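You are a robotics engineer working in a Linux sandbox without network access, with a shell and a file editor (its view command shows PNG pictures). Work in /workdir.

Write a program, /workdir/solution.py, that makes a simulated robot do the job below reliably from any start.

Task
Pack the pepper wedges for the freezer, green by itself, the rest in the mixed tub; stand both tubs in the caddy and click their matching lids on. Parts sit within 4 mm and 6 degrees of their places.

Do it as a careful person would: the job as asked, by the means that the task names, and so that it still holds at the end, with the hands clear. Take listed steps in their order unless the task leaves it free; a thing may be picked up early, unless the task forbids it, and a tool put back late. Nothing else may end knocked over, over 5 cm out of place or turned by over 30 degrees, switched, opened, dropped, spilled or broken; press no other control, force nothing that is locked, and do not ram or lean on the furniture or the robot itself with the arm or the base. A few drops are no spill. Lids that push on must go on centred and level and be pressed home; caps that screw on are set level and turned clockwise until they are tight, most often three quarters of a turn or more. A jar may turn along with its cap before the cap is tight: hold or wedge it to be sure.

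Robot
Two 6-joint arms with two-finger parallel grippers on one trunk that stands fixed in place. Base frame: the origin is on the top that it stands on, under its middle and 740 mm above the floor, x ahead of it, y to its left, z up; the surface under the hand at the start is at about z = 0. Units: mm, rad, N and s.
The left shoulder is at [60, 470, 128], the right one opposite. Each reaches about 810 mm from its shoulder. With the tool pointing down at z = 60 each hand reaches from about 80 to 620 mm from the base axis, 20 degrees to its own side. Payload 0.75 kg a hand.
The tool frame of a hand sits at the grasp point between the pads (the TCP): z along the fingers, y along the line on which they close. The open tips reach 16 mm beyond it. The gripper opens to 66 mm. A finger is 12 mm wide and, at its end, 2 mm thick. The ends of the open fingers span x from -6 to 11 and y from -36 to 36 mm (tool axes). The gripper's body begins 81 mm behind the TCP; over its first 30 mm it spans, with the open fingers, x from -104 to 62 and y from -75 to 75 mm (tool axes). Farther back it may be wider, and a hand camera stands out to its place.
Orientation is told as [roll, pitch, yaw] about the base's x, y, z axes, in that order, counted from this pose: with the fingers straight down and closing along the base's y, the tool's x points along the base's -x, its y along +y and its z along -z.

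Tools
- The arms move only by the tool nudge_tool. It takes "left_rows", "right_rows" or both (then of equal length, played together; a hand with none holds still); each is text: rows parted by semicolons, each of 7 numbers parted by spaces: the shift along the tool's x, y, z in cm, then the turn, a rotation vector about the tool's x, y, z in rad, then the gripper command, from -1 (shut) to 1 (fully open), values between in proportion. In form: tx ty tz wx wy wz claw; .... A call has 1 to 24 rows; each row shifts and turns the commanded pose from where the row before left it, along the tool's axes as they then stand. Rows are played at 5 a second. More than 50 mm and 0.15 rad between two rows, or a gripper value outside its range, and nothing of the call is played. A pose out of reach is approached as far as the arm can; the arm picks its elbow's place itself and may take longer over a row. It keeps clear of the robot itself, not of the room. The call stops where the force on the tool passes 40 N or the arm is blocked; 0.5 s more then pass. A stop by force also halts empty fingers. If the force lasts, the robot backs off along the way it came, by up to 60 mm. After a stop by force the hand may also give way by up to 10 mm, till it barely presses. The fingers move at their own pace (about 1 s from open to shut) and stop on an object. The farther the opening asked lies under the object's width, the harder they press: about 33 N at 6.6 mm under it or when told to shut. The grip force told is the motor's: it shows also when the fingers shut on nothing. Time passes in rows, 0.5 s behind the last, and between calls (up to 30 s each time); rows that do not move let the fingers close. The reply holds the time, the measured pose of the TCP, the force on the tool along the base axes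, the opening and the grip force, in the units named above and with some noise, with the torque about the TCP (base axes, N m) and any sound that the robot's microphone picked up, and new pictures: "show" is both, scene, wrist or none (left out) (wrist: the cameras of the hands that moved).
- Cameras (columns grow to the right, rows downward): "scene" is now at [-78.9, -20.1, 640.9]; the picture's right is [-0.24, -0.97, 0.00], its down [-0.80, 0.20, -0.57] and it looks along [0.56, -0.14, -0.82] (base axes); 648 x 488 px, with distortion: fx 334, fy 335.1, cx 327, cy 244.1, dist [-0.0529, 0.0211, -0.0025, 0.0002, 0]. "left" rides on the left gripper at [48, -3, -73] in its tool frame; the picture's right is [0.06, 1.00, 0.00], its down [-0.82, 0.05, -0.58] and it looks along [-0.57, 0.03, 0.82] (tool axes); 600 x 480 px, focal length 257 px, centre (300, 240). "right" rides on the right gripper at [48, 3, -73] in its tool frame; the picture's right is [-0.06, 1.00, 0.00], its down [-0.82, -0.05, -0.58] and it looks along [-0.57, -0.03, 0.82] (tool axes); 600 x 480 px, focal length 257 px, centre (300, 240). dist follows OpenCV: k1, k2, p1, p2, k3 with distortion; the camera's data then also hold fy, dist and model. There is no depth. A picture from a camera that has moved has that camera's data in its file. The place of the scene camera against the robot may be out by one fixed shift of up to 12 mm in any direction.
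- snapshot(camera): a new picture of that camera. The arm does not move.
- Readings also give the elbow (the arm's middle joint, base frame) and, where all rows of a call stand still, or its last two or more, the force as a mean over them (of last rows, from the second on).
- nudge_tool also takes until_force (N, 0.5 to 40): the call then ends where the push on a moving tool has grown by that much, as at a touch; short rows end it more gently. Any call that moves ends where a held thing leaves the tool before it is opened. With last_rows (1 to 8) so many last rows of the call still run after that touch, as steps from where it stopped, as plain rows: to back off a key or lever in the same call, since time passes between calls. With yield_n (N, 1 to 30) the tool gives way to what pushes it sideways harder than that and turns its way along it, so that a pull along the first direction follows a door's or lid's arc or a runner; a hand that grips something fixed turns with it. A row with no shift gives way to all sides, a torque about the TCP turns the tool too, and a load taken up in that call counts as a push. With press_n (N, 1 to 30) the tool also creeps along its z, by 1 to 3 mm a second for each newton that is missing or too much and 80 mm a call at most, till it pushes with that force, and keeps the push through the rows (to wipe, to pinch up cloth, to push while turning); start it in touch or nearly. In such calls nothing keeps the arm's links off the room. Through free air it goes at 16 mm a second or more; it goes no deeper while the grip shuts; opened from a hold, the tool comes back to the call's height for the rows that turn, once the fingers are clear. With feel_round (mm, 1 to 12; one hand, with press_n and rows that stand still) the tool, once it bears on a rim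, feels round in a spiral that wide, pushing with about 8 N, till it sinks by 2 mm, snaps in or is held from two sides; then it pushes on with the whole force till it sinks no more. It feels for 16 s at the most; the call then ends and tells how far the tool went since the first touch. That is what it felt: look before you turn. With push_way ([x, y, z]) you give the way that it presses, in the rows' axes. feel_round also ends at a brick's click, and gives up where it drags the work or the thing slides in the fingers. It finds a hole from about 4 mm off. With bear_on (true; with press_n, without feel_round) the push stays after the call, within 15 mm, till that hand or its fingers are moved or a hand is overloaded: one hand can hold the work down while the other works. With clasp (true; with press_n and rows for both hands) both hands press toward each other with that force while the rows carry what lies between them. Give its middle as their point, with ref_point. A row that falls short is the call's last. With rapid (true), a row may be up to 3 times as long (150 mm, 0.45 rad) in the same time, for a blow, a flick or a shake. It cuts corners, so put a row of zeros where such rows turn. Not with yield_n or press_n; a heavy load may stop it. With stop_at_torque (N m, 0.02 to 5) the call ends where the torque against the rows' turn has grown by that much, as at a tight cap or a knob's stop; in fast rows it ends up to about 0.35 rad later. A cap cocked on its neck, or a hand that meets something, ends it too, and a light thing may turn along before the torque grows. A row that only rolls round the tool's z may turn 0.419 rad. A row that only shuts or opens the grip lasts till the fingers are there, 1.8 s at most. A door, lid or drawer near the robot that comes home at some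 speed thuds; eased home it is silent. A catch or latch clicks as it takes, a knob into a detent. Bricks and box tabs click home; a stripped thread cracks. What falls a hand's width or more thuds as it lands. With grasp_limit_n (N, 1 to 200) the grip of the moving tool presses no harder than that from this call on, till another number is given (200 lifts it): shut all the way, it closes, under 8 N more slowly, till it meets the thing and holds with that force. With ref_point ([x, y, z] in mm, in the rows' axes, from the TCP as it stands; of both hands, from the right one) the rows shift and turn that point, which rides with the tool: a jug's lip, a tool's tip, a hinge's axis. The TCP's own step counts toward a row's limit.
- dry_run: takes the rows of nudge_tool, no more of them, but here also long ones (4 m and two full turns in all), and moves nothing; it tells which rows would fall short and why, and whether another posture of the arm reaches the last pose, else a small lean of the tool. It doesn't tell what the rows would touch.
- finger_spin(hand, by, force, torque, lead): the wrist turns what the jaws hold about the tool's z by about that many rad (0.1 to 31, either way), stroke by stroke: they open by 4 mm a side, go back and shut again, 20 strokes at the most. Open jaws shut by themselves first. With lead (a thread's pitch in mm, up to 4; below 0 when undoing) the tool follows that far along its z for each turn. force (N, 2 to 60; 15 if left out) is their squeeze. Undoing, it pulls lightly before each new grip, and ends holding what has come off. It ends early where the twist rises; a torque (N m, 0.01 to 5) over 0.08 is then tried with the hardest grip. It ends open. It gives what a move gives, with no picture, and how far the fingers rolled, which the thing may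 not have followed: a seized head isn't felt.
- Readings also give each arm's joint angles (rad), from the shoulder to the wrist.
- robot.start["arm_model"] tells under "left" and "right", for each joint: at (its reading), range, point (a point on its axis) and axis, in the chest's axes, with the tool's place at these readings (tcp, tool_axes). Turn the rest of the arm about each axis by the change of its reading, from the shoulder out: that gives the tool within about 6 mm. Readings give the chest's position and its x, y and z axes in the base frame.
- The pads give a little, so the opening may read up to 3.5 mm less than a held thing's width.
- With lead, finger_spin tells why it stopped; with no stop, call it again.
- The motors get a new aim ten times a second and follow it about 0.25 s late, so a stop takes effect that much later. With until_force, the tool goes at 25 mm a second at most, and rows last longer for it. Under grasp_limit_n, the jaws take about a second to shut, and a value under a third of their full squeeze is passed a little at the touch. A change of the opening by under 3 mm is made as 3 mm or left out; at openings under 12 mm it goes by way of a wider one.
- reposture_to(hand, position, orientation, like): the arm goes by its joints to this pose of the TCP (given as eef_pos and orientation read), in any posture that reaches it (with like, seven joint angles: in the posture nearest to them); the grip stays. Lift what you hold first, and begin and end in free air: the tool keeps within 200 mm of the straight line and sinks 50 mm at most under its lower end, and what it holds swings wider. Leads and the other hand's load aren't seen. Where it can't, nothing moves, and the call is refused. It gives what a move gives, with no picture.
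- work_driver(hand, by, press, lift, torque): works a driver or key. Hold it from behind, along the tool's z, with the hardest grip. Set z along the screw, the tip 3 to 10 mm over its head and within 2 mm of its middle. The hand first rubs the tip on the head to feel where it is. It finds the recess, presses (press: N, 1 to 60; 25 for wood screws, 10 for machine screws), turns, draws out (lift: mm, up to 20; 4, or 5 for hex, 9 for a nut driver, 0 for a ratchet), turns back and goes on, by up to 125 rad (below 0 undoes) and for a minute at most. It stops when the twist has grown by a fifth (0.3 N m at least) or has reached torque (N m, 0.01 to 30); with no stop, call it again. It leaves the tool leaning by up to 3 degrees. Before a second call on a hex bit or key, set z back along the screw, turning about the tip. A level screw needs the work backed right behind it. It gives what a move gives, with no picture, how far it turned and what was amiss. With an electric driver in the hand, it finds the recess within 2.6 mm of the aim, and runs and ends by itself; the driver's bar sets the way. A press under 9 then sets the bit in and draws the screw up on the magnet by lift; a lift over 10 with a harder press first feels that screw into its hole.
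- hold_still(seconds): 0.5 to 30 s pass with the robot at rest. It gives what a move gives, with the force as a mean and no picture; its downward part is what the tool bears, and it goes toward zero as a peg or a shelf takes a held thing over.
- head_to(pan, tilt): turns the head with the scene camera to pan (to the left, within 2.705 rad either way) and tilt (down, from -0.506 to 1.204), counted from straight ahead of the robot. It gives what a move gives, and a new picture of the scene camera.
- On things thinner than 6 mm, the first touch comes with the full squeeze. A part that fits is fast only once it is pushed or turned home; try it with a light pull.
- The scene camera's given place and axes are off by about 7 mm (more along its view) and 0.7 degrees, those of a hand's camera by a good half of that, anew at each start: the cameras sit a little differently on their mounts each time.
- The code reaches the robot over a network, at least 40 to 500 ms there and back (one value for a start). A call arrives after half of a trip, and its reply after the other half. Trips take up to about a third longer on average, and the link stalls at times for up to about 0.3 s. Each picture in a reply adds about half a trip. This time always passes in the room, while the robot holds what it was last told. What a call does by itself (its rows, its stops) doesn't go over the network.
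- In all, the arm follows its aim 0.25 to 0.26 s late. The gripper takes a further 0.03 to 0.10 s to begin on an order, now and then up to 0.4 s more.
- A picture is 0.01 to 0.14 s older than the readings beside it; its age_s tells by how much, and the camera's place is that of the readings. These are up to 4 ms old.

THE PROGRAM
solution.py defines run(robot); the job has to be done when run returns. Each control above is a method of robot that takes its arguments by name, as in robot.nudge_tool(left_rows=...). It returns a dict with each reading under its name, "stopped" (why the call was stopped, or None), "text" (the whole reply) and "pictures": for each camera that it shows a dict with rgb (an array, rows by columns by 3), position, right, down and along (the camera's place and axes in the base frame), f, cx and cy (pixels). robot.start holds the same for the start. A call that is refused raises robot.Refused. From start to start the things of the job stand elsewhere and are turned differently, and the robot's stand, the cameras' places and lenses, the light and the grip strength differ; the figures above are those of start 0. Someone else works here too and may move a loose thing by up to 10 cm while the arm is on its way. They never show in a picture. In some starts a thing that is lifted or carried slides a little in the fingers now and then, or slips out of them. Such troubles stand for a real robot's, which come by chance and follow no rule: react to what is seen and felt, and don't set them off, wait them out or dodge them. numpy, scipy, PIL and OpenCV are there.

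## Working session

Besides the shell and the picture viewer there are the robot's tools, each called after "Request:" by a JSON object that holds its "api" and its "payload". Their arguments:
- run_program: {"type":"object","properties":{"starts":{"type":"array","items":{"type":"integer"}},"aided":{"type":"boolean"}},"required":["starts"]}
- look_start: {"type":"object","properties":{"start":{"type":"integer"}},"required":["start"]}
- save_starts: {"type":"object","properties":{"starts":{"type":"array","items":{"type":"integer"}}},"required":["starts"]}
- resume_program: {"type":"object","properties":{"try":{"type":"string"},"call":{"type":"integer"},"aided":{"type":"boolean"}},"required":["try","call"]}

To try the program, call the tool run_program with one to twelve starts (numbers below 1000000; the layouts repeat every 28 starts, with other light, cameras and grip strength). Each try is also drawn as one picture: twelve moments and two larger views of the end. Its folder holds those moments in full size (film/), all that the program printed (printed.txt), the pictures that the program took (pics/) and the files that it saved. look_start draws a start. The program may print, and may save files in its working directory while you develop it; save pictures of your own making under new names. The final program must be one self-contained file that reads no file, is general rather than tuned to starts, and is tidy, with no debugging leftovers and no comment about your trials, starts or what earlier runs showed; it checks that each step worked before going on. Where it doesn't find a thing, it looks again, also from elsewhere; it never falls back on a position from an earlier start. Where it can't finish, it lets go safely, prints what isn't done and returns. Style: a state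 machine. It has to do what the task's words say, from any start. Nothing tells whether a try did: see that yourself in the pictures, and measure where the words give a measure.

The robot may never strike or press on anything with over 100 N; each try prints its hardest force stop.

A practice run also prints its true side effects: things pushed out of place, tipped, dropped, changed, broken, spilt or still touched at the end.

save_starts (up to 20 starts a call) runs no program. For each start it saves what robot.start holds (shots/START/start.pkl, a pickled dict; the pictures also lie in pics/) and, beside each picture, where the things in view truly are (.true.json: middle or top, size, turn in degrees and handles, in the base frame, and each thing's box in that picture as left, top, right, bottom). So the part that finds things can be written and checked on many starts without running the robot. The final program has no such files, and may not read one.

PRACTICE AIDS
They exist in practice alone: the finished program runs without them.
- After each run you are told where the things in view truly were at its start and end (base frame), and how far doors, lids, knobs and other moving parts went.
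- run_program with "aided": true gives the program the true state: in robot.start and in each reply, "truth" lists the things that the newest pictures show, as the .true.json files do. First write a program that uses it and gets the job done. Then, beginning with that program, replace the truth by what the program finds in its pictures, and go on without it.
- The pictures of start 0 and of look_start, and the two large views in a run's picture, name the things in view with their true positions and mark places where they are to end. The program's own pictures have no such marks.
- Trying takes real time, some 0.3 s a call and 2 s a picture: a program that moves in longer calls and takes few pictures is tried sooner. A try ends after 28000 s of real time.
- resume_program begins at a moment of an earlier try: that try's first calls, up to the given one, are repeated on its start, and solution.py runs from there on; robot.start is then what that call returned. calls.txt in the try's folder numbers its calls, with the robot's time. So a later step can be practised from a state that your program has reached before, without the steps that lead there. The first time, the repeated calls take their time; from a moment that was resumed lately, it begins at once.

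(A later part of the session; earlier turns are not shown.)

View /workdir/tmp/leaf.png

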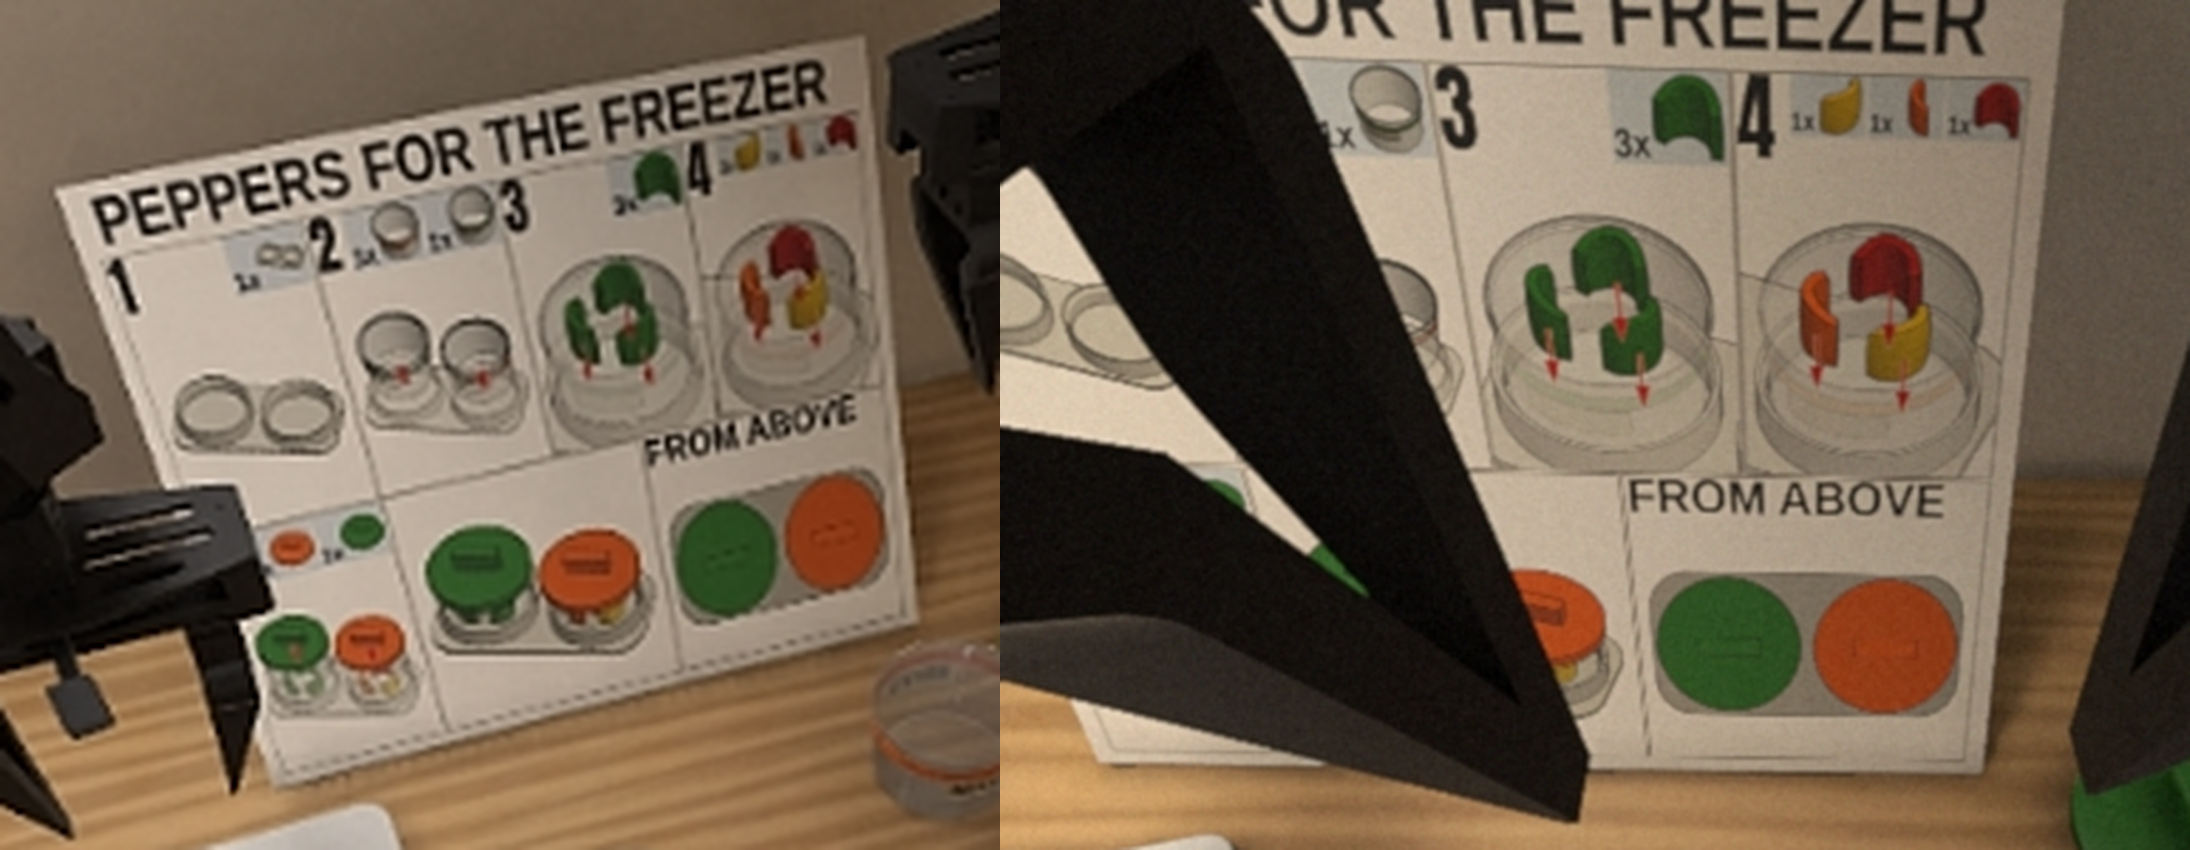

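```bash
cd /workdir; mkdir -p dev
cat > dev/base.py <<'EOF'
import numpy as np, pickle, time
from scipy.spatial.transform import Rotation as Rot
R0=np.diag([-1.,1,-1])
def rpy2R(o): return Rot.from_euler('xyz',o).as_matrix()@R0
def down(yaw,tilt=0,tdir=0):
    ax=np.array([np.sin(tdir),-np.cos(tdir),0])
    return Rot.from_rotvec(ax*tilt).as_matrix()@Rot.from_euler('z',yaw).as_matrix()@R0
class X:
    def __init__(s,robot):
        s.r=robot; s.last=robot.start; s.log=[('start',robot.start)]; s.grip={'left':1.,'right':1.}
    def pose(s,h): return np.array(s.last[h+'_eef_pos'],float),rpy2R(s.last[h+'_orientation'])
    def call(s,tag,name,**kw):
        r=getattr(s.r,name)(**kw); s.log.append((tag,r))
        if 'left_eef_pos' in r: s.last=r
        return r
    def rows(s,h,p,R,step=40,rstep=0.13,nmin=1):
        p0,Ra=s.pose(h); rv=Rot.from_matrix(Ra.T@R).as_rotvec(); d=np.array(p,float)-p0
        n=max(nmin,int(np.ceil(np.linalg.norm(d)/step)),int(np.ceil(np.linalg.norm(rv)/rstep)))
        out=[]
        for i in range(n):
            Ri=Ra@Rot.from_rotvec(rv*i/n).as_matrix()
            out.append(list(Ri.T@d/n/10)+list(rv/n)+[s.grip[h]])
        return out
    def play(s,h,rows,tag='',**kw):
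        for i in range(0,len(rows),24):
            txt='; '.join(' '.join('%.4f'%v for v in r) for r in rows[i:i+24])
            r=s.call(tag,'nudge_tool',**{h+'_rows':txt},**kw)
        return r
    def go(s,h,p,R,tag='',step=40,**kw):
        r=s.play(h,s.rows(h,p,R,step),tag,**kw)
        p1,R1=s.pose(h)
        print(tag,h,'t',r['t'],'tgt',np.round(p),'err',np.round(p1-p,1),np.round(np.degrees(Rot.from_matrix(R1@R.T).as_rotvec()),1),'F',r[h+'_force'],'w',r[h+'_gripper_width'],r['stopped'])
        return r
    def snap(s,c,tag=''):
        return s.call(tag,'snapshot',camera=c)
    def save(s,n='log.pkl'):
        pickle.dump(s.log,open(n,'wb'))
def things(r,name):
    t=r['truth']
    return [a for a in t if name in a['name']]
EOF
cat dev/base.py > solution.py; cat >> solution.py <<'EOF'
def run(robot):
    x=X(robot)
    T=robot.start['truth']
    print(type(T), str(T)[:600])
    if isinstance(T,dict): T=T['things']
    g=lambda n:[np.array(a['centre'],float) for a in T if n in a['name']]
    r=x.play('right',[[0,0,0,0,0,0,1]]*2,'still'); print(r['text']); print(r.keys())
    r=x.play('right',[[0,0,0,0,0,0,1]]*2,'still'); print(r['right_eef_pos'])
    r=x.play('right',[[0,0,0,0,0,0,1]]*2,'still'); print(r['right_eef_pos'])
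    for nm,c in [('mixed',g('mixed pepper tub')[0]),('green',g('green pepper tub')[0]),('caddy',g('caddy')[0]),('lid',g('tub lid')[0])]:
        for z in (170,95):
            p=np.array([c[0]-15,c[1],z])
            x.go('right',p,down(0),nm); x.go('right',p,down(0),nm)
            r=x.snap('right',nm+str(z))
        x.go('right',[c[0],c[1],170],down(0),'up')
    print(r.keys()); print(r['text'])
    for c in g('wedge')[1:5]:
        for z in (120,55):
            p=np.array([c[0],c[1],z])
            x.go('left',p,down(0),'w'); x.go('left',p,down(0),'w')
            r=x.snap('left','w'+str(z))
        x.go('left',[c[0],c[1],120],down(0),'up')
    x.save()
EOF
```

```text
(no output)
```

Request:
{"api": "run_program", "payload": {"starts": [0], "aided": true}}

```text
start 0: the program ran to its end; ended at 47 s after 59 calls; force stops 0; side effects: none; picture: runs/004_start0/film.png
truly, at the start (base frame, mm): freezer caddy middle [166.0, -111.0, 11.0], turned 180.0 degrees; green pepper tub middle [156.0, -266.0, 27.0], turned 61.0 degrees; mixed pepper tub middle [327.0, -264.0, 27.0], turned -104.0 degrees; green pepper wedge middle [204.0, 3.0, 12.0], turned -147.0 degrees; green pepper wedge middle [309.0, 240.0, 8.0], turned -129.0 degrees; green pepper wedge middle [392.0, 49.0, 18.0], turned -97.0 degrees; red pepper wedge middle [156.0, 138.0, 8.0], turned 143.0 degrees; orange pepper wedge middle [254.0, 31.0, 18.0], turned -43.0 degrees; yellow pepper wedge middle [401.0, 95.0, 18.0], turned 5.0 degrees; tub lid middle [437.0, -400.0, 13.0], turned -174.0 degrees; tub lid middle [235.0, -458.0, 13.0], turned -26.0 degrees; small white chopping board middle [313.0, 80.0, 5.0], turned -78.0 degrees; leaflet middle [572.0, -102.0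, 133.0], turned -92.0 degrees; rice ball middle [393.0, 329.0, 23.0], turned 50.0 degrees; rice ball middle [323.0, 339.0, 23.0], turned -20.0 degrees; rice ball middle [253.0, 329.0, 23.0], turned -90.0 degrees
truly, at the end (base frame, mm): freezer caddy middle [166.0, -111.0, 11.0], turned 180.0 degrees; green pepper tub middle [156.0, -266.0, 27.0], turned 61.0 degrees; mixed pepper tub middle [327.0, -264.0, 27.0], turned -104.0 degrees; green pepper wedge middle [204.0, 3.0, 12.0], turned -147.0 degrees; green pepper wedge middle [309.0, 240.0, 8.0], turned -129.0 degrees; green pepper wedge middle [392.0, 49.0, 18.0], turned -97.0 degrees; red pepper wedge middle [156.0, 138.0, 8.0], turned 143.0 degrees; orange pepper wedge middle [254.0, 31.0, 18.0], turned -43.0 degrees; yellow pepper wedge middle [401.0, 95.0, 18.0], turned 5.0 degrees; tub lid middle [437.0, -400.0, 13.0], turned -174.0 degrees; tub lid middle [235.0, -458.0, 13.0], turned -26.0 degrees; small white chopping board middle [313.0, 80.0, 5.0], turned -78.0 degrees; rice ball middle [253.0, 329.0, 23.0], turned -90.0 degrees; rice ball middle [323.0, 339.0, 23.0], turned -20.0 degrees; oblong plate middle [323.0, 334.0, 6.0], turned -90.0 degrees; leaflet middle [572.0, -102.0, 133.0], turned -92.0 degrees
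66.0 None
lid right t 23.1 tgt [ 422. -400.   95.] err [2.9 0.8 5.3] [-0.  -0.1 -0.3] F [1.4, -0.6, 5.6] w 66.0 None
lid right t 23.9 tgt [ 422. -400.   95.] err [ 1.1  0.6 -1.5] [-0.1  0.1  0.1] F [1.3, 0.6, 5.3] w 66.0 None
up right t 24.9 tgt [ 437. -400.  170.] err [ -4.    0.9 -20.5] [-0.6  2.2  0. ] F [0.5, 1.6, -7.7] w 66.0 None
dict_keys(['stopped', 'text', 'taken', 'truth', 'pictures'])
taken
w left t 26.7 tgt [309. 240. 120.] err [-1.  -1.3 -2.2] [0.2 0.4 0.2] F [10.1, -11.0, 1.6] w 66.0 None
w left t 27.5 tgt [309. 240. 120.] err [-0.4  1.  -1.3] [ 0.   0.2 -0.3] F [8.6, -7.7, -2.3] w 66.0 None
w left t 28.6 tgt [309. 240.  55.] err [ 2.6 -0.9 13.5] [-1.2 -1.2 -0.1] F [0.9, -1.8, 5.5] w 66.0 None
w left t 29.4 tgt [309. 240.  55.] err [ 1.5 -0.5 -2. ] [-0.1 -0.4  0.4] F [3.2, -0.6, 6.4] w 66.0 None
up left t 30.4 tgt [309. 240. 120.] err [ -3.4   3.5 -16. ] [ 1.8  1.8 -0. ] F [-0.6, 0.1, -8.2] w 66.0 None
w left t 32.2 tgt [392.  49. 120.] err [-1.9 -0.8 17.6] [-1.2 -0.9 -0.4] F [-13.2, 17.9, -6.0] w 66.0 None
w left t 33.0 tgt [392.  49. 120.] err [ 0.4 -2.5  5.3] [-0.3 -0.5 -0. ] F [0.4, -1.7, 5.0] w 66.0 None
w left t 34.0 tgt [392.  49.  55.] err [ 0.4 -1.3 -1. ] [ 0.  -0.2  0.1] F [2.1, -3.1, 5.5] w 66.0 None
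w left t 34.9 tgt [392.  49.  55.] err [ 0.5  0.1 -3.4] [-0.   0.1  0.2] F [4.0, -4.8, 5.0] w 66.0 None
up left t 36.0 tgt [392.  49. 120.] err [  0.2   2.8 -22.8] [1.8 1.6 0.1] F [-4.9, 5.4, -6.5] w 66.0 None
w left t 38.0 tgt [156. 138. 120.] err [ 7.8 -2.4  8.5] [-0.3 -0.9 -0.1] F [4.7, -13.8, 1.5] w 66.0 None
w left t 38.8 tgt [156. 138. 120.] err [0.  0.6 2.4] [ 0.1 -0.4 -0.1] F [5.2, -13.2, 0.9] w 66.0 None
w left t 39.9 tgt [156. 138.  55.] err [-2.  -2.1  9.6] [-1.7 -0.7 -0. ] F [1.5, -2.1, 5.4] w 66.0 None
w left t 40.7 tgt [156. 138.  55.] err [-2.5 -0.1 -0.7] [-0.4  0.  -0.1] F [0.0, -3.0, 6.2] w 66.0 None
up left t 41.8 tgt [156. 138. 120.] err [ -2.1   2.7 -17.8] [2.2 1.  0.2] F [-0.2, -0.5, -8.3] w 66.0 None
w left t 43.1 tgt [254.  31. 120.] err [-3.   0.9 13.9] [-1.1 -0.1  0.1] F [-7.0, 15.8, -5.0] w 66.0 None
w left t 43.9 tgt [254.  31. 120.] err [ 0.7 -2.3  4.6] [-0.8 -0.2  0.2] F [-1.5, 0.9, 5.0] w 66.0 None
w left t 45.0 tgt [254.  31.  55.] err [4.5 0.6 1.3] [ 0.  -0.1  0. ] F [1.1, -4.7, 5.6] w 66.0 None
w left t 45.8 tgt [254.  31.  55.] err [ 2.3  0.1 -0.4] [ 0.1 -0.1 -0.1] F [2.5, -3.5, 5.9] w 66.0 None
up left t 46.9 tgt [254.  31. 120.] err [ -1.2   5.8 -24.8] [ 2.6  1.  -0.1] F [0.5, 1.4, -7.5] w 66.0 None
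```

```bash
cd /workdir; ls runs/004_start0 runs/004_start0/pics | head -80; cut -c1-400 runs/004_start0/printed.txt | head -60; head -20 runs/004_start0/calls.txt | cut -c1-250
```

```text
runs/004_start0:
calls.txt
film
film.png
log.pkl
pics
printed.txt
solution.py

runs/004_start0/pics:
000_left.json
000_left.png
000_right.json
000_right.png
000_scene.json
000_scene.png
006_right.json
006_right.png
010_right.json
010_right.png
014_right.json
014_right.png
018_right.json
018_right.png
022_right.json
022_right.png
026_right.json
026_right.png
031_right.json
031_right.png
034_right.json
034_right.png
039_left.json
039_left.png
042_left.json
042_left.png
047_left.json
047_left.png
050_left.json
050_left.png
055_left.json
055_left.png
058_left.json
058_left.png
063_left.json
063_left.png
066_left.json
066_left.png
<class 'list'> [{'name': 'freezer caddy', 'centre': [166.0, -111.0, 11.0], 'size': [226.0, 112.0, 22.0], 'yaw': 180.0, 'tilt': 0, 'foot_top_z': [0.0, 22.0]}, {'name': 'green pepper tub', 'centre': [156.0, -266.0, 27.0], 'size': [98.0, 98.0, 54.0], 'yaw': 61.0, 'tilt': 0, 'foot_top_z': [0.0, 54.0]}, {'name': 'mixed pepper tub', 'centre': [327.0, -264.0, 27.0], 'size': [98.0, 98.0, 54.0], 'yaw': -10
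t: 1.0
left_eef_pos: [350.1, 55.7, 236.6]
left_orientation: [0.012, 0.009, -0.002]
left_force: [-7.4, 9.4, -7.2]
left_mean force: [-5.95, 8.64, -6.58]
left_torque: [-0.17, -0.22, 0.04]
left_gripper_width: 66.0
left_gripper_force: 0.1
left_joint angles: [0.96, 0.642, 0.0, 0.574, 0.0, 1.939, 0.958]
left_elbow: [190.0, 284.3, 332.9]
right_eef_pos: [347.1, -232.8, 245.0]
right_orientation: [-0.005, 0.005, -0.002]
right_force: [-3.2, -1.5, -3.4]
right_mean force: [-2.12, -1.36, -2.28]
right_torque: [0.04, -0.2, -0.01]
right_gripper_width: 66.0
right_gripper_force: 0.0
right_joint angles: [0.689, 0.051, 0.0, 1.452, 0.0, 1.648, 0.691]
right_elbow: [117.9, -421.9, 424.9]
right joints allow a turn about the tool's z of: [2.269, -3.665]
chest position: [0.2, 0.0, 128.0]
chest axes: [[1.0, 0.0, 0.0], [0.0, 1.0, 0.0], [0.0, 0.0, 1.0]]
head pan, tilt: [-0.244, 0.962]
dict_keys(['stopped', 'text', 't', 'left_eef_pos', 'left_orientation', 'left_force', 'left_mean force', 'left_torque', 'left_gripper_width', 'left_gripper_force', 'left_joint angles', 'left_elbow', 'right_eef_pos', 'right_orientation', 'right_force', 'right_mean force', 'right_torque', 'right_gripper_width', 'right_gripper_force', 'right_joint angles', 'right_elbow', "right joints allow a turn abo
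[347.2, -232.8, 245.1]
[347.2, -232.8, 245.2]
mixed right t 4.1 tgt [ 312. -264.  170.] err [ 3.7  1.4 -3.1] [-0.7  0.8 -0.1] F [9.3, 8.8, 2.6] w 66.0 None
mixed right t 4.9 tgt [ 312. -264.  170.] err [ 0.  -0.6 -2.1] [ 0.1 -0.1  0. ] F [11.3, 8.3, 3.4] w 66.0 None
mixed right t 6.0 tgt [ 312. -264.   95.] err [-0.9 -0.2 12. ] [ 1.2 -1.5  0.2] F [1.3, 0.8, 5.3] w 66.0 None
mixed right t 6.8 tgt [ 312. -264.   95.] err [-1.6 -0.8 -1.8] [-0.1  0.2  0.2] F [-4.1, -4.1, 1.4] w 66.0 None
up right t 7.8 tgt [ 327. -264.  170.] err [ -0.3   1.5 -16.5] [-1.3  1.6 -0.4] F [0.7, 0.6, -7.9] w 66.0 None
green right t 9.4 tgt [ 141. -266.  170.] err [2.9 4.  5.6] [ 0.7 -1.2  0. ] F [4.3, 10.9, 2.7] w 66.0 None
green right t 10.2 tgt [ 141. -266.  170.] err [-1.6  0.2  2.4] [-0.1 -0.5  0.2] F [2.6, 9.9, 2.3] w 66.0 None
green right t 11.5 tgt [ 141. -266.   95.] err [-0.2  0.3  8. ] [ 0.8 -0.3  0. ] F [-1.2, 1.5, 5.5] w 66.0 None
green right t 12.3 tgt [ 141. -266.   95.] err [-0.3 -1.1 -1.9] [ 0.2  0.2 -0.1] F [0.3, -0.6, 6.3] w 66.0 None
up right t 13.3 tgt [ 156. -266.  170.] err [ -4.8  -3.6 -11.9] [-1.8  0.9 -0.1] F [-0.5, 3.3, -7.2] w 66.0 None
caddy right t 14.7 tgt [ 151. -111.  170.] err [ 7.4 -2.4  7.7] [ 0.8 -0.6 -0.1] F [-2.3, -11.7, -5.0] w 66.0 None
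caddy right t 15.5 tgt [ 151. -111.  170.] err [0.5 2.2 4. ] [ 0.3 -0.5 -0.1] F [0.2, -1.8, 4.2] w 66.0 None
caddy right t 16.6 tgt [ 151. -111.   95.] err [-2.4  2.1  2. ] [0.3 0.1 0.3] F [-0.6, 1.2, 5.3] w 66.0 None
caddy right t 17.4 tgt [ 151. -111.   95.] err [-1.1  0.3 -0.8] [0.1 0.3 0.2] F [0.6, 1.8, 5.9] w 66.0 None
up right t 18.4 tgt [ 166. -111.  170.] err [ -1.6  -0.7 -16.6] [-2.4  0.6 -0.4] F [0.4, 1.8, -6.9] w 66.0 None
lid right t 21.2 tgt [ 422. -400.  170.] err [-1.9 -1.5  1.5] [ 2.2 -0.2  0.2] F [-8.8, -1.4, -1.4] w 66.0 None
lid right t 22.0 tgt [ 422. -400.  170.] err [ 0.4 -0.2  1.6] [ 0.6 -0.2  0.2] F [-12.3, -2.4, -6.2] w 66.0 None
lid right t 23.1 tgt [ 422. -400.   95.] err [2.9 0.8 5.3] [-0.  -0.1 -0.3] F [1.4, -0.6, 5.6] w 66.0 None
lid right t 23.9 tgt [ 422. -400.   95.] err [ 1.1  0.6 -1.5] [-0.1  0.1  0.1] F [1.3, 0.6, 5.3] w 66.0 None
up right t 24.9 tgt [ 437. -400.  170.] err [ -4.    0.9 -20.5] [-0.6  2.2  0. ] F [0.5, 1.6, -7.7] w 66.0 None
dict_keys(['stopped', 'text', 'taken', 'truth', 'pictures'])
taken
w left t 26.7 tgt [309. 240. 120.] err [-1.  -1.3 -2.2] [0.2 0.4 0.2] F [10.1, -11.0, 1.6] w 66.0 None
w left t 27.5 tgt [309. 240. 120.] err [-0.4  1.  -1.3] [ 0.   0.2 -0.3] F [8.6, -7.7, -2.3] w 66.0 None
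w left t 28.6 tgt [309. 240.  55.] err [ 2.6 -0.9 13.5] [-1.2 -1.2 -0.1] F [0.9, -1.8, 5.5] w 66.0 None
w left t 29.4 tgt [309. 240.  55.] err [ 1.5 -0.5 -2. ] [-0.1 -0.4  0.4] F [3.2, -0.6, 6.4] w 66.0 None
up left t 30.4 tgt [309. 240. 120.] err [ -3.4   3.5 -16. ] [ 1.8  1.8 -0. ] F [-0.6, 0.1, -8.2] w 66.0 None
w left t 32.2 tgt [392.  49. 120.] err [-1.9 -0.8 17.6] [-1.2 -0.9 -0.4] F [-13.2, 17.9, -6.0] w 66.0 None
w left t 33.0 tgt [392.  49. 120.] err [ 0.4 -2.5  5.3] [-0.3 -0.5 -0. ] F [0.4, -1.7, 5.0] w 66.0 None
w left t 34.0 tgt [392.  49.  55.] err [ 0.4 -1.3 -1. ] [ 0.  -0.2  0.1] F [2.1, -3.1, 5.5] w 66.0 None
w left t 34.9 tgt [392.  49.  55.] err [ 0.5  0.1 -3.4] [-0.   0.1  0.2] F [4.0, -4.8, 5.0] w 66.0 None
up left t 36.0 tgt [392.  49. 120.] err [  0.2   2.8 -22.8] [1.8 1.6 0.1] F [-4.9, 5.4, -6.5] w 66.0 None
w left t 38.0 tgt [156. 138. 120.] err [ 7.8 -2.4  8.5] [-0.3 -0.9 -0.1] F [4.7, -13.8, 1.5] w 66.0 None
1 1.0 s nudge_tool
2 2.0 s nudge_tool
3 2.9 s nudge_tool
4 4.1 s nudge_tool
5 4.9 s nudge_tool
6 5.0 s snapshot
7 6.0 s nudge_tool
8 6.8 s nudge_tool
9 6.8 s snapshot
10 7.8 s nudge_tool
11 9.4 s nudge_tool
12 10.2 s nudge_tool
13 10.5 s snapshot
14 11.5 s nudge_tool
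15 12.3 s nudge_tool
16 12.3 s snapshot
17 13.3 s nudge_tool
18 14.7 s nudge_tool
19 15.5 s nudge_tool
20 15.6 s snapshot
```

```bash
cd /workdir; cat > dev/sheet.py <<'EOF'
import sys
from PIL import Image, ImageDraw
def sheet(files,out,cols=3,scale=1.0,crop=None):
    ims=[Image.open(f).convert('RGB') for f in files]
    if crop: ims=[i.crop(crop) for i in ims]
    w=int(max(i.width for i in ims)*scale); h=int(max(i.height for i in ims)*scale)
    rows=(len(ims)+cols-1)//cols
    W=Image.new('RGB',(w*cols,h*rows))
    for k,(i,f) in enumerate(zip(ims,files)):
        j=i.resize((int(i.width*scale),int(i.height*scale)),Image.LANCZOS)
        ImageDraw.Draw(j).text((3,j.height-12),f.split('/')[-1][:-4],fill=(255,255,0))
        W.paste(j,((k%cols)*w,(k//cols)*h))
    W.save(out)
if __name__=='__main__':
    out,cols,scale,crop=sys.argv[1:5]
    sheet(sys.argv[5:],out,int(cols),float(scale),None if crop=='-' else tuple(map(int,crop.split(','))))
EOF
P=runs/004_start0/pics; python3 dev/sheet.py tmp/a.png 3 1 - $P/006_right.png $P/010_right.png $P/018_right.png $P/022_right.png $P/026_right.png $P/034_right.png;  python3 dev/sheet.py tmp/b.png 4 1.6 150,0,450,240 $P/0{39,42,47,50,55,58,63,66}_left.png
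```

```text
(no output)
```

View /workdir/tmp/a.png

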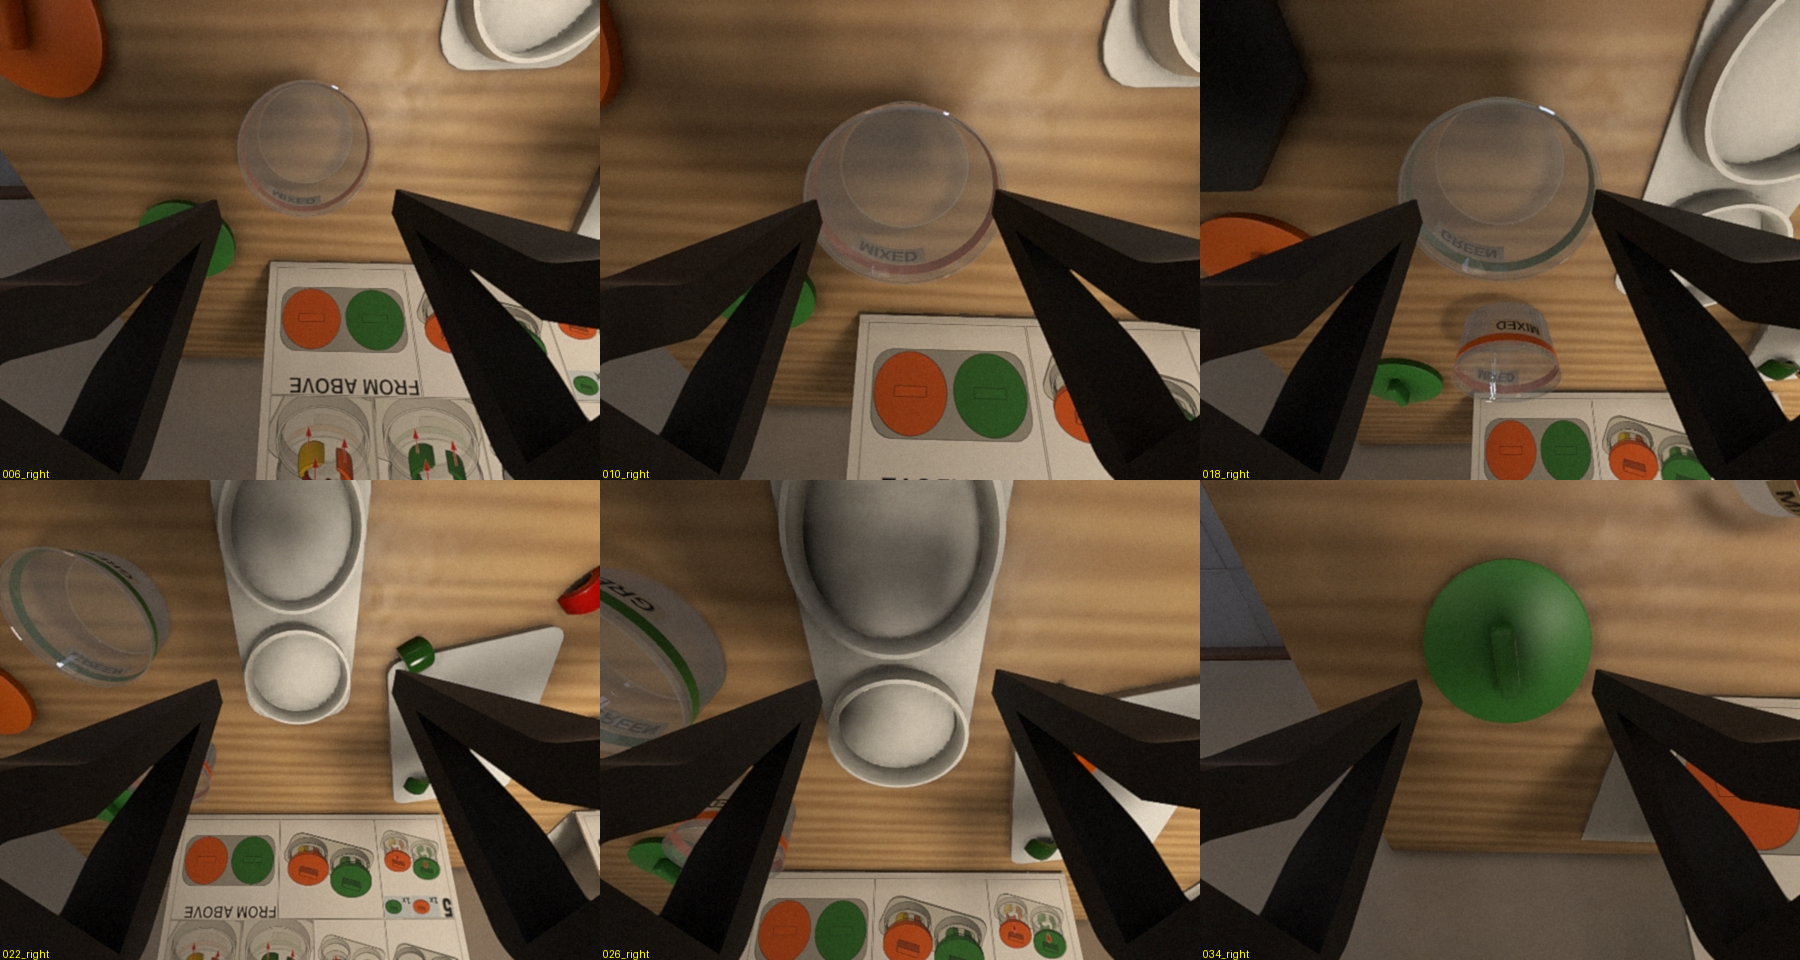

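View /workdir/tmp/b.png

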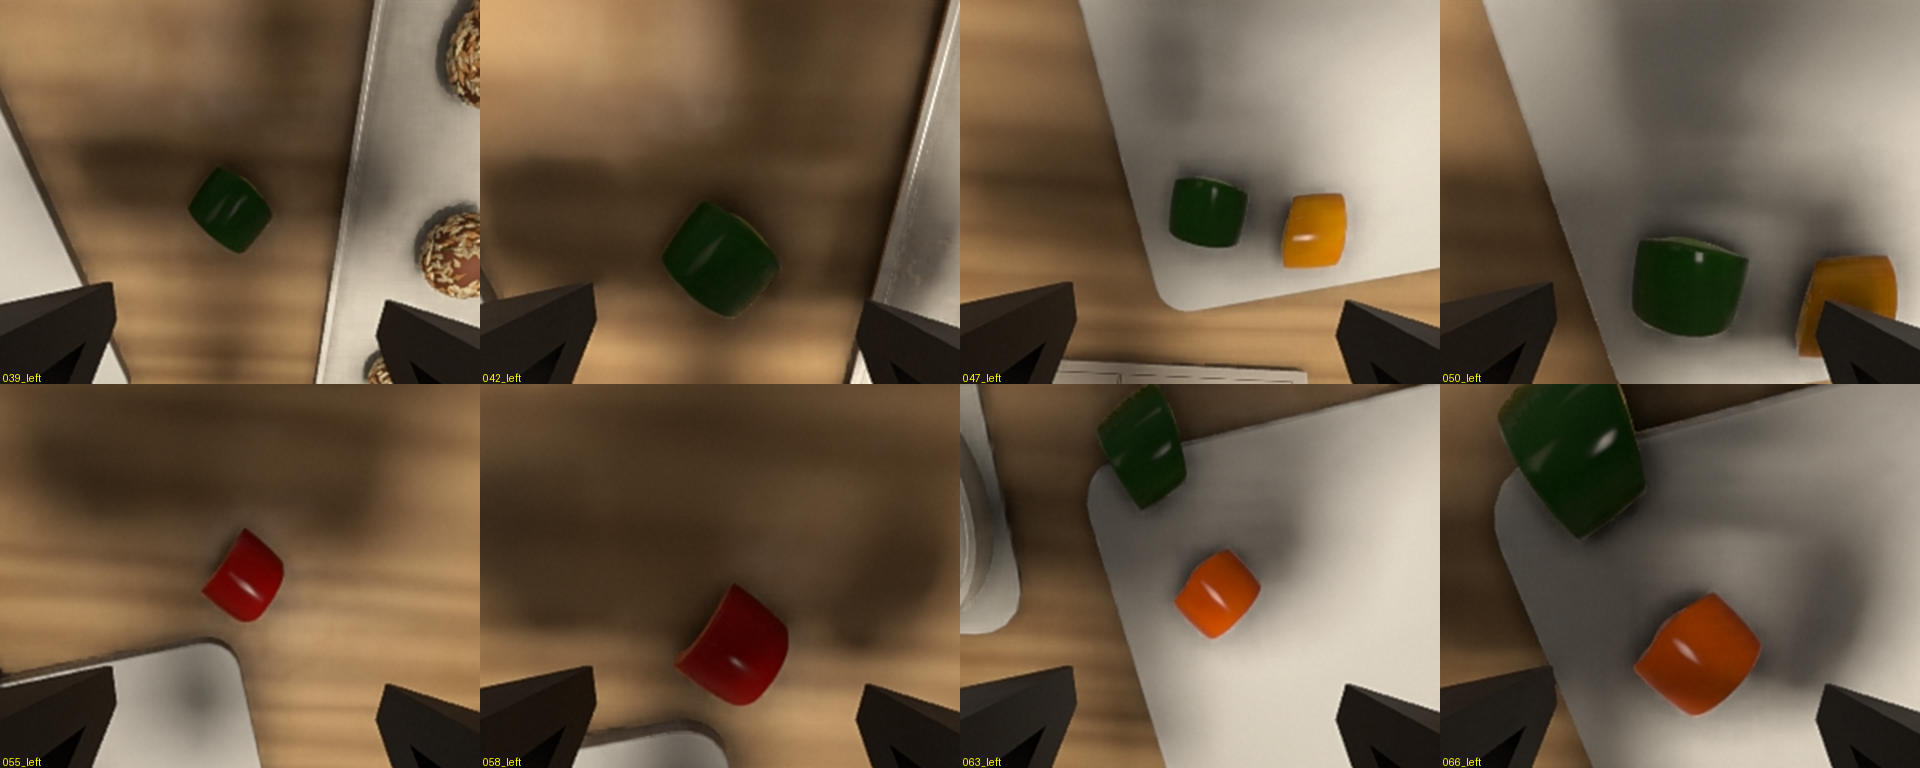

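```bash
cd /workdir; sed -i 's/r=getattr(s.r,name)(\*\*kw); s.log.append((tag,r))/r=getattr(s.r,name)(**kw); s.log.append((tag,r,name,kw))/; s/s.log=\[(.start.,robot.start)\]/s.log=[("start",robot.start,None,None)]/' dev/base.py
cat dev/base.py > solution.py; cat >> solution.py <<'EOF'
def run(robot):
    x=X(robot); rng=np.random.default_rng(1)
    C={'left':np.array([280,170,150.]),'right':np.array([280,-250,150.])}
    for it in range(14):
        big={}
        for h in C:
            p=C[h]+rng.uniform(-1,1,3)*[70,50,25]; R=down(rng.uniform(-.7,.7),rng.uniform(0,.15),rng.uniform(0,6.3))
            big[h]=x.rows(h,p,R,nmin=12)
        f=lambda rows:'; '.join(' '.join('%.4f'%v for v in r) for r in rows)
        n=min(len(big['left']),len(big['right']))
        x.call('big','nudge_tool',left_rows=f(big['left'][:n]),right_rows=f(big['right'][:n]))
        x.call('still','nudge_tool',left_rows=f([[0]*6+[1]]*2),right_rows=f([[0]*6+[1]]*2))
        if it<3: x.call('hold','hold_still',seconds=5)
        for k in range(7):
            s=rng.choice([.2,.5,1.2]); n=rng.choice([1,3])
            rows={h:[list(rng.normal(size=3)*s/n)+list(rng.normal(size=3)*s*0.02/n)+[1]]*n for h in C}
            x.call('small','nudge_tool',left_rows=f(rows['left']),right_rows=f(rows['right']))
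            if k%3==0: x.call('still','nudge_tool',left_rows=f([[0]*6+[1]]*2),right_rows=f([[0]*6+[1]]*2))
    r=x.call('rep','reposture_to',hand='right',position=[300,-250,150],orientation=[0,0,0]); print(r['text'])
    r=x.call('dry','dry_run',right_rows='-30 30 0 0 0 0 1'); print(r['text']); print(r.keys())
    x.save()
EOF
```

```text
(no output)
```

Request:
{"api": "run_program", "payload": {"starts": [0], "aided": true}}

```text
start 0: the program ran to its end; ended at 210 s after 173 calls; force stops 0; side effects: none; picture: runs/005_start0/film.png
truly, at the start (base frame, mm): freezer caddy middle [166.0, -111.0, 11.0], turned 180.0 degrees; green pepper tub middle [156.0, -266.0, 27.0], turned 61.0 degrees; mixed pepper tub middle [327.0, -264.0, 27.0], turned -104.0 degrees; green pepper wedge middle [204.0, 3.0, 12.0], turned -147.0 degrees; green pepper wedge middle [309.0, 240.0, 8.0], turned -129.0 degrees; green pepper wedge middle [392.0, 49.0, 18.0], turned -97.0 degrees; red pepper wedge middle [156.0, 138.0, 8.0], turned 143.0 degrees; orange pepper wedge middle [254.0, 31.0, 18.0], turned -43.0 degrees; yellow pepper wedge middle [401.0, 95.0, 18.0], turned 5.0 degrees; tub lid middle [437.0, -400.0, 13.0], turned -174.0 degrees; tub lid middle [235.0, -458.0, 13.0], turned -26.0 degrees; small white chopping board middle [313.0, 80.0, 5.0], turned -78.0 degrees; leaflet middle [572.0, -102.0, 133.0], turned -92.0 degrees; rice ball middle [393.0, 329.0, 23.0], turned 50.0 degrees; rice ball middle [323.0, 339.0, 23.0], turned -20.0 degrees; rice ball middle [253.0, 329.0, 23.0], turned -90.0 degrees
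truly, at the end (base frame, mm): freezer caddy middle [166.0, -111.0, 11.0], turned 180.0 degrees; green pepper tub middle [156.0, -266.0, 27.0], turned 61.0 degrees; mixed pepper tub middle [327.0, -264.0, 27.0], turned -104.0 degrees; green pepper wedge middle [204.0, 3.0, 12.0], turned -147.0 degrees; green pepper wedge middle [309.0, 240.0, 8.0], turned -129.0 degrees; green pepper wedge middle [392.0, 49.0, 18.0], turned -97.0 degrees; red pepper wedge middle [156.0, 138.0, 8.0], turned 143.0 degrees; orange pepper wedge middle [254.0, 31.0, 18.0], turned -43.0 degrees; yellow pepper wedge middle [401.0, 95.0, 18.0], turned 5.0 degrees; tub lid middle [437.0, -400.0, 13.0], turned -174.0 degrees; tub lid middle [235.0, -458.0, 13.0], turned -26.0 degrees; small white chopping board middle [313.0, 80.0, 5.0], turned -78.0 degrees; rice ball middle [253.0, 329.0, 23.0], turned -90.0 degrees; rice ball middle [323.0, 339.0, 23.0], turned -20.0 degrees; oblong plate middle [323.0, 334.0, 6.0], turned -90.0 degrees; rice ball middle [393.0, 329.0, 23.0], turned 50.0 degrees
t: 209.7
left_eef_pos: [277.4, 154.8, 112.4]
left_orientation: [0.136, 0.091, -0.557]
left_force: [4.9, -9.7, 1.8]
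left_torque: [0.28, 0.05, -0.01]
left_gripper_width: 66.0
left_gripper_force: 0.1
left_joint angles: [1.011, 0.23, 0.0, 1.669, -0.084, 1.384, 0.468]
left_elbow: [127.0, 363.1, 405.9]
right_eef_pos: [295.9, -253.6, 146.7]
right_orientation: [-0.012, 0.007, 0.007]
right_force: [-9.5, -7.1, -2.1]
right_torque: [-0.27, 0.18, 0.06]
right_gripper_width: 66.0
right_gripper_force: 0.1
right_joint angles: [0.745, -0.08, 0.0, 1.941, -0.003, 1.295, 0.738]
right_elbow: [85.9, -445.8, 432.0]
chest position: [0.2, 0.0, 128.0]
chest axes: [[1.0, 0.0, 0.0], [0.0, 1.0, 0.0], [0.0, 0.0, 1.0]]
head pan, tilt: [-0.244, 0.962]
right hand would fall short: row 1 (row 1: the arm is stretched; short by 187.0 mm and 0.0 rad; no clear posture reaches the last pose from here)
dict_keys(['stopped', 'text', 'right hand would fall short', 'truth', 'pictures'])
```

```bash
cd /workdir; cat > dev/kin.py <<'EOF'
import numpy as np
from scipy.spatial.transform import Rotation as Rot
IDX=[0,1,3,4,5,6]
class Kin:
    def __init__(s,start,h):
        m=start['arm_model'][h]; s.c=np.array(start['chest position'],float)
        s.at=np.array(m['at'])[IDX]; s.pt=np.array(m['point'])[IDX]+s.c; s.ax=np.array(m['axis'])[IDX]
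        s.ax/=np.linalg.norm(s.ax,axis=1)[:,None]
        s.tcp=np.array(m['tcp'])+s.c; s.R=Rot.from_matrix(np.array(m['tool_axes']).T).as_matrix()
    def fk(s,q):
        R=np.eye(3); t=np.zeros(3); A=[];P=[]
        for a,p,d in zip(s.ax,s.pt,q-s.at):
            A.append(R@a); P.append(R@p+t)
            Rj=Rot.from_rotvec(a*d).as_matrix()
            t=t+R@(p-Rj@p); R=R@Rj
        p=R@s.tcp+t; A=np.array(A); P=np.array(P)
        return p,R@s.R,np.vstack([np.cross(A,p-P).T,A.T])
    def ik(s,p,R,q):
        q=q.copy()
        for i in range(20):
            p1,R1,J=s.fk(q); e=np.r_[p-p1,Rot.from_matrix(R@R1.T).as_rotvec()]
            q+=np.linalg.solve(J,e)
            if np.abs(e).max()<1e-6:break
        return q
EOF
cat > dev/an1.py <<'EOF'
import pickle,sys; sys.path.insert(0,'dev')
from base import *; from kin import *
import matplotlib; matplotlib.use('Agg'); import matplotlib.pyplot as plt
L=pickle.load(open(sys.argv[1],'rb')); st=L[0][1]
fig,ax=plt.subplots(4,6,figsize=(20,12))
for hi,h in enumerate(('left','right')):
    K=Kin(st,h); p=np.array(st[h+'_eef_pos'],float); R=rpy2R(st[h+'_orientation'])
    D=[];fe=[]
    qp=K.at.copy()
    for tag,r,name,kw in L[1:-2]:
        if name=='nudge_tool':
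            for row in kw[h+'_rows'].split(';'):
                v=np.array(row.split(),float); p=p+R@v[:3]*10; R=R@Rot.from_rotvec(v[3:6]).as_matrix()
        qr=np.array(r[h+'_joint angles'])[IDX]; pm=np.array(r[h+'_eef_pos']); Rm=rpy2R(r[h+'_orientation'])
        pf,Rf,J=K.fk(qr); fe.append(pf-pm)
        qm=K.ik(pm,Rm,qr); qc=K.ik(p,R,qm)
        Jm=J.copy(); Jm[:3]/=1000
        tau=Jm.T@np.r_[r[h+'_force'],r[h+'_torque']]
        D.append(np.r_[qm-qp,qc-qm,tau,{'big':0,'small':1}.get(tag,2)]); qp=qm
    D=np.array(D); print(h,'fk err',np.abs(fe).max(0))
    for j in range(6):
        ax[hi*2,j].scatter(np.clip(D[:,j],-.08,.08),D[:,6+j],c=D[:,18],s=10,cmap='brg'); ax[hi*2,j].set_title(f'{h} j{j} lag vs move')
        ax[hi*2+1,j].scatter(D[:,6+j],D[:,12+j],c=D[:,18],s=10,cmap='brg'); ax[hi*2+1,j].set_title('tau vs lag')
plt.tight_layout(); plt.savefig('tmp/a.png',dpi=80)
EOF
python3 dev/an1.py runs/005_start0/log.pkl
```

```text
Traceback (most recent call last):
  File "/workdir/dev/an1.py", line 3, in <module>
    import matplotlib; matplotlib.use('Agg'); import matplotlib.pyplot as plt
    ^^^^^^^^^^^^^^^^^
ModuleNotFoundError: No module named 'matplotlib'
```

```bash
cd /workdir; python3 -m pip list 2>/dev/null | head -30; cat > dev/plot.py <<'EOF'
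import numpy as np, cv2
COL=[(255,0,0),(0,0,255),(0,160,0),(0,160,200),(200,0,200),(0,0,0),(200,160,0),(120,120,120)]
def panel(x,y,c=None,title='',w=300,h=220,line=False):
    im=np.full((h,w,3),255,np.uint8); x=np.asarray(x,float); y=np.asarray(y,float)
    c=np.zeros(len(x),int) if c is None else np.asarray(c,int)
    x0,x1,y0,y1=x.min(),x.max()+1e-9,y.min(),y.max()+1e-9
    fx=lambda v:int(10+(v-x0)/(x1-x0)*(w-20)); fy=lambda v:int(h-15-(v-y0)/(y1-y0)*(h-45))
    if x0<0<x1: cv2.line(im,(fx(0),25),(fx(0),h),(200,200,200))
    if y0<0<y1: cv2.line(im,(0,fy(0)),(w,fy(0)),(200,200,200))
    for i,(a,b,k) in enumerate(zip(x,y,c)):
        cv2.circle(im,(fx(a),fy(b)),1 if line else 2,COL[k%8],-1)
        if line and i and c[i-1]==k: cv2.line(im,(fx(x[i-1]),fy(y[i-1])),(fx(a),fy(b)),COL[k%8])
    cv2.putText(im,title,(3,11),0,.38,(0,0,0)); cv2.putText(im,f'x {x0:.3g}..{x1:.3g}  y {y0:.3g}..{y1:.3g}',(3,23),0,.38,(0,0,0))
    cv2.rectangle(im,(0,0),(w-1,h-1),(0,0,0)); return im
def grid(ps,cols,out=None):
    ps=list(ps)
    while len(ps)%cols: ps.append(np.zeros_like(ps[0]))
    g=np.vstack([np.hstack(ps[i:i+cols]) for i in range(0,len(ps),cols)])
    if out: cv2.imwrite(out,g)
    return g
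EOF
python3 - <<'EOF'
s=open('/workdir/dev/an1.py').read()
s=s.replace("import matplotlib; matplotlib.use('Agg'); import matplotlib.pyplot as plt","from plot import *").replace("fig,ax=plt.subplots(4,6,figsize=(20,12))","PS=[]")
s=s[:s.index("    for j in range(6):")]+'''    PS+=[panel(np.clip(D[:,j],-.08,.08),D[:,6+j],D[:,18],f'{h} j{j} lag vs move') for j in range(6)]
    PS+=[panel(D[:,6+j],D[:,12+j],D[:,18],'tau vs lag') for j in range(6)]
grid(PS,6,'tmp/a.png')
'''
open('/workdir/dev/an1.py','w').write(s)
EOF
python3 dev/an1.py runs/005_start0/log.pkl
```

```text
left fk err [0.80390167 0.68536947 0.8320295 ]
right fk err [0.83150242 0.56510447 0.71996211]
```

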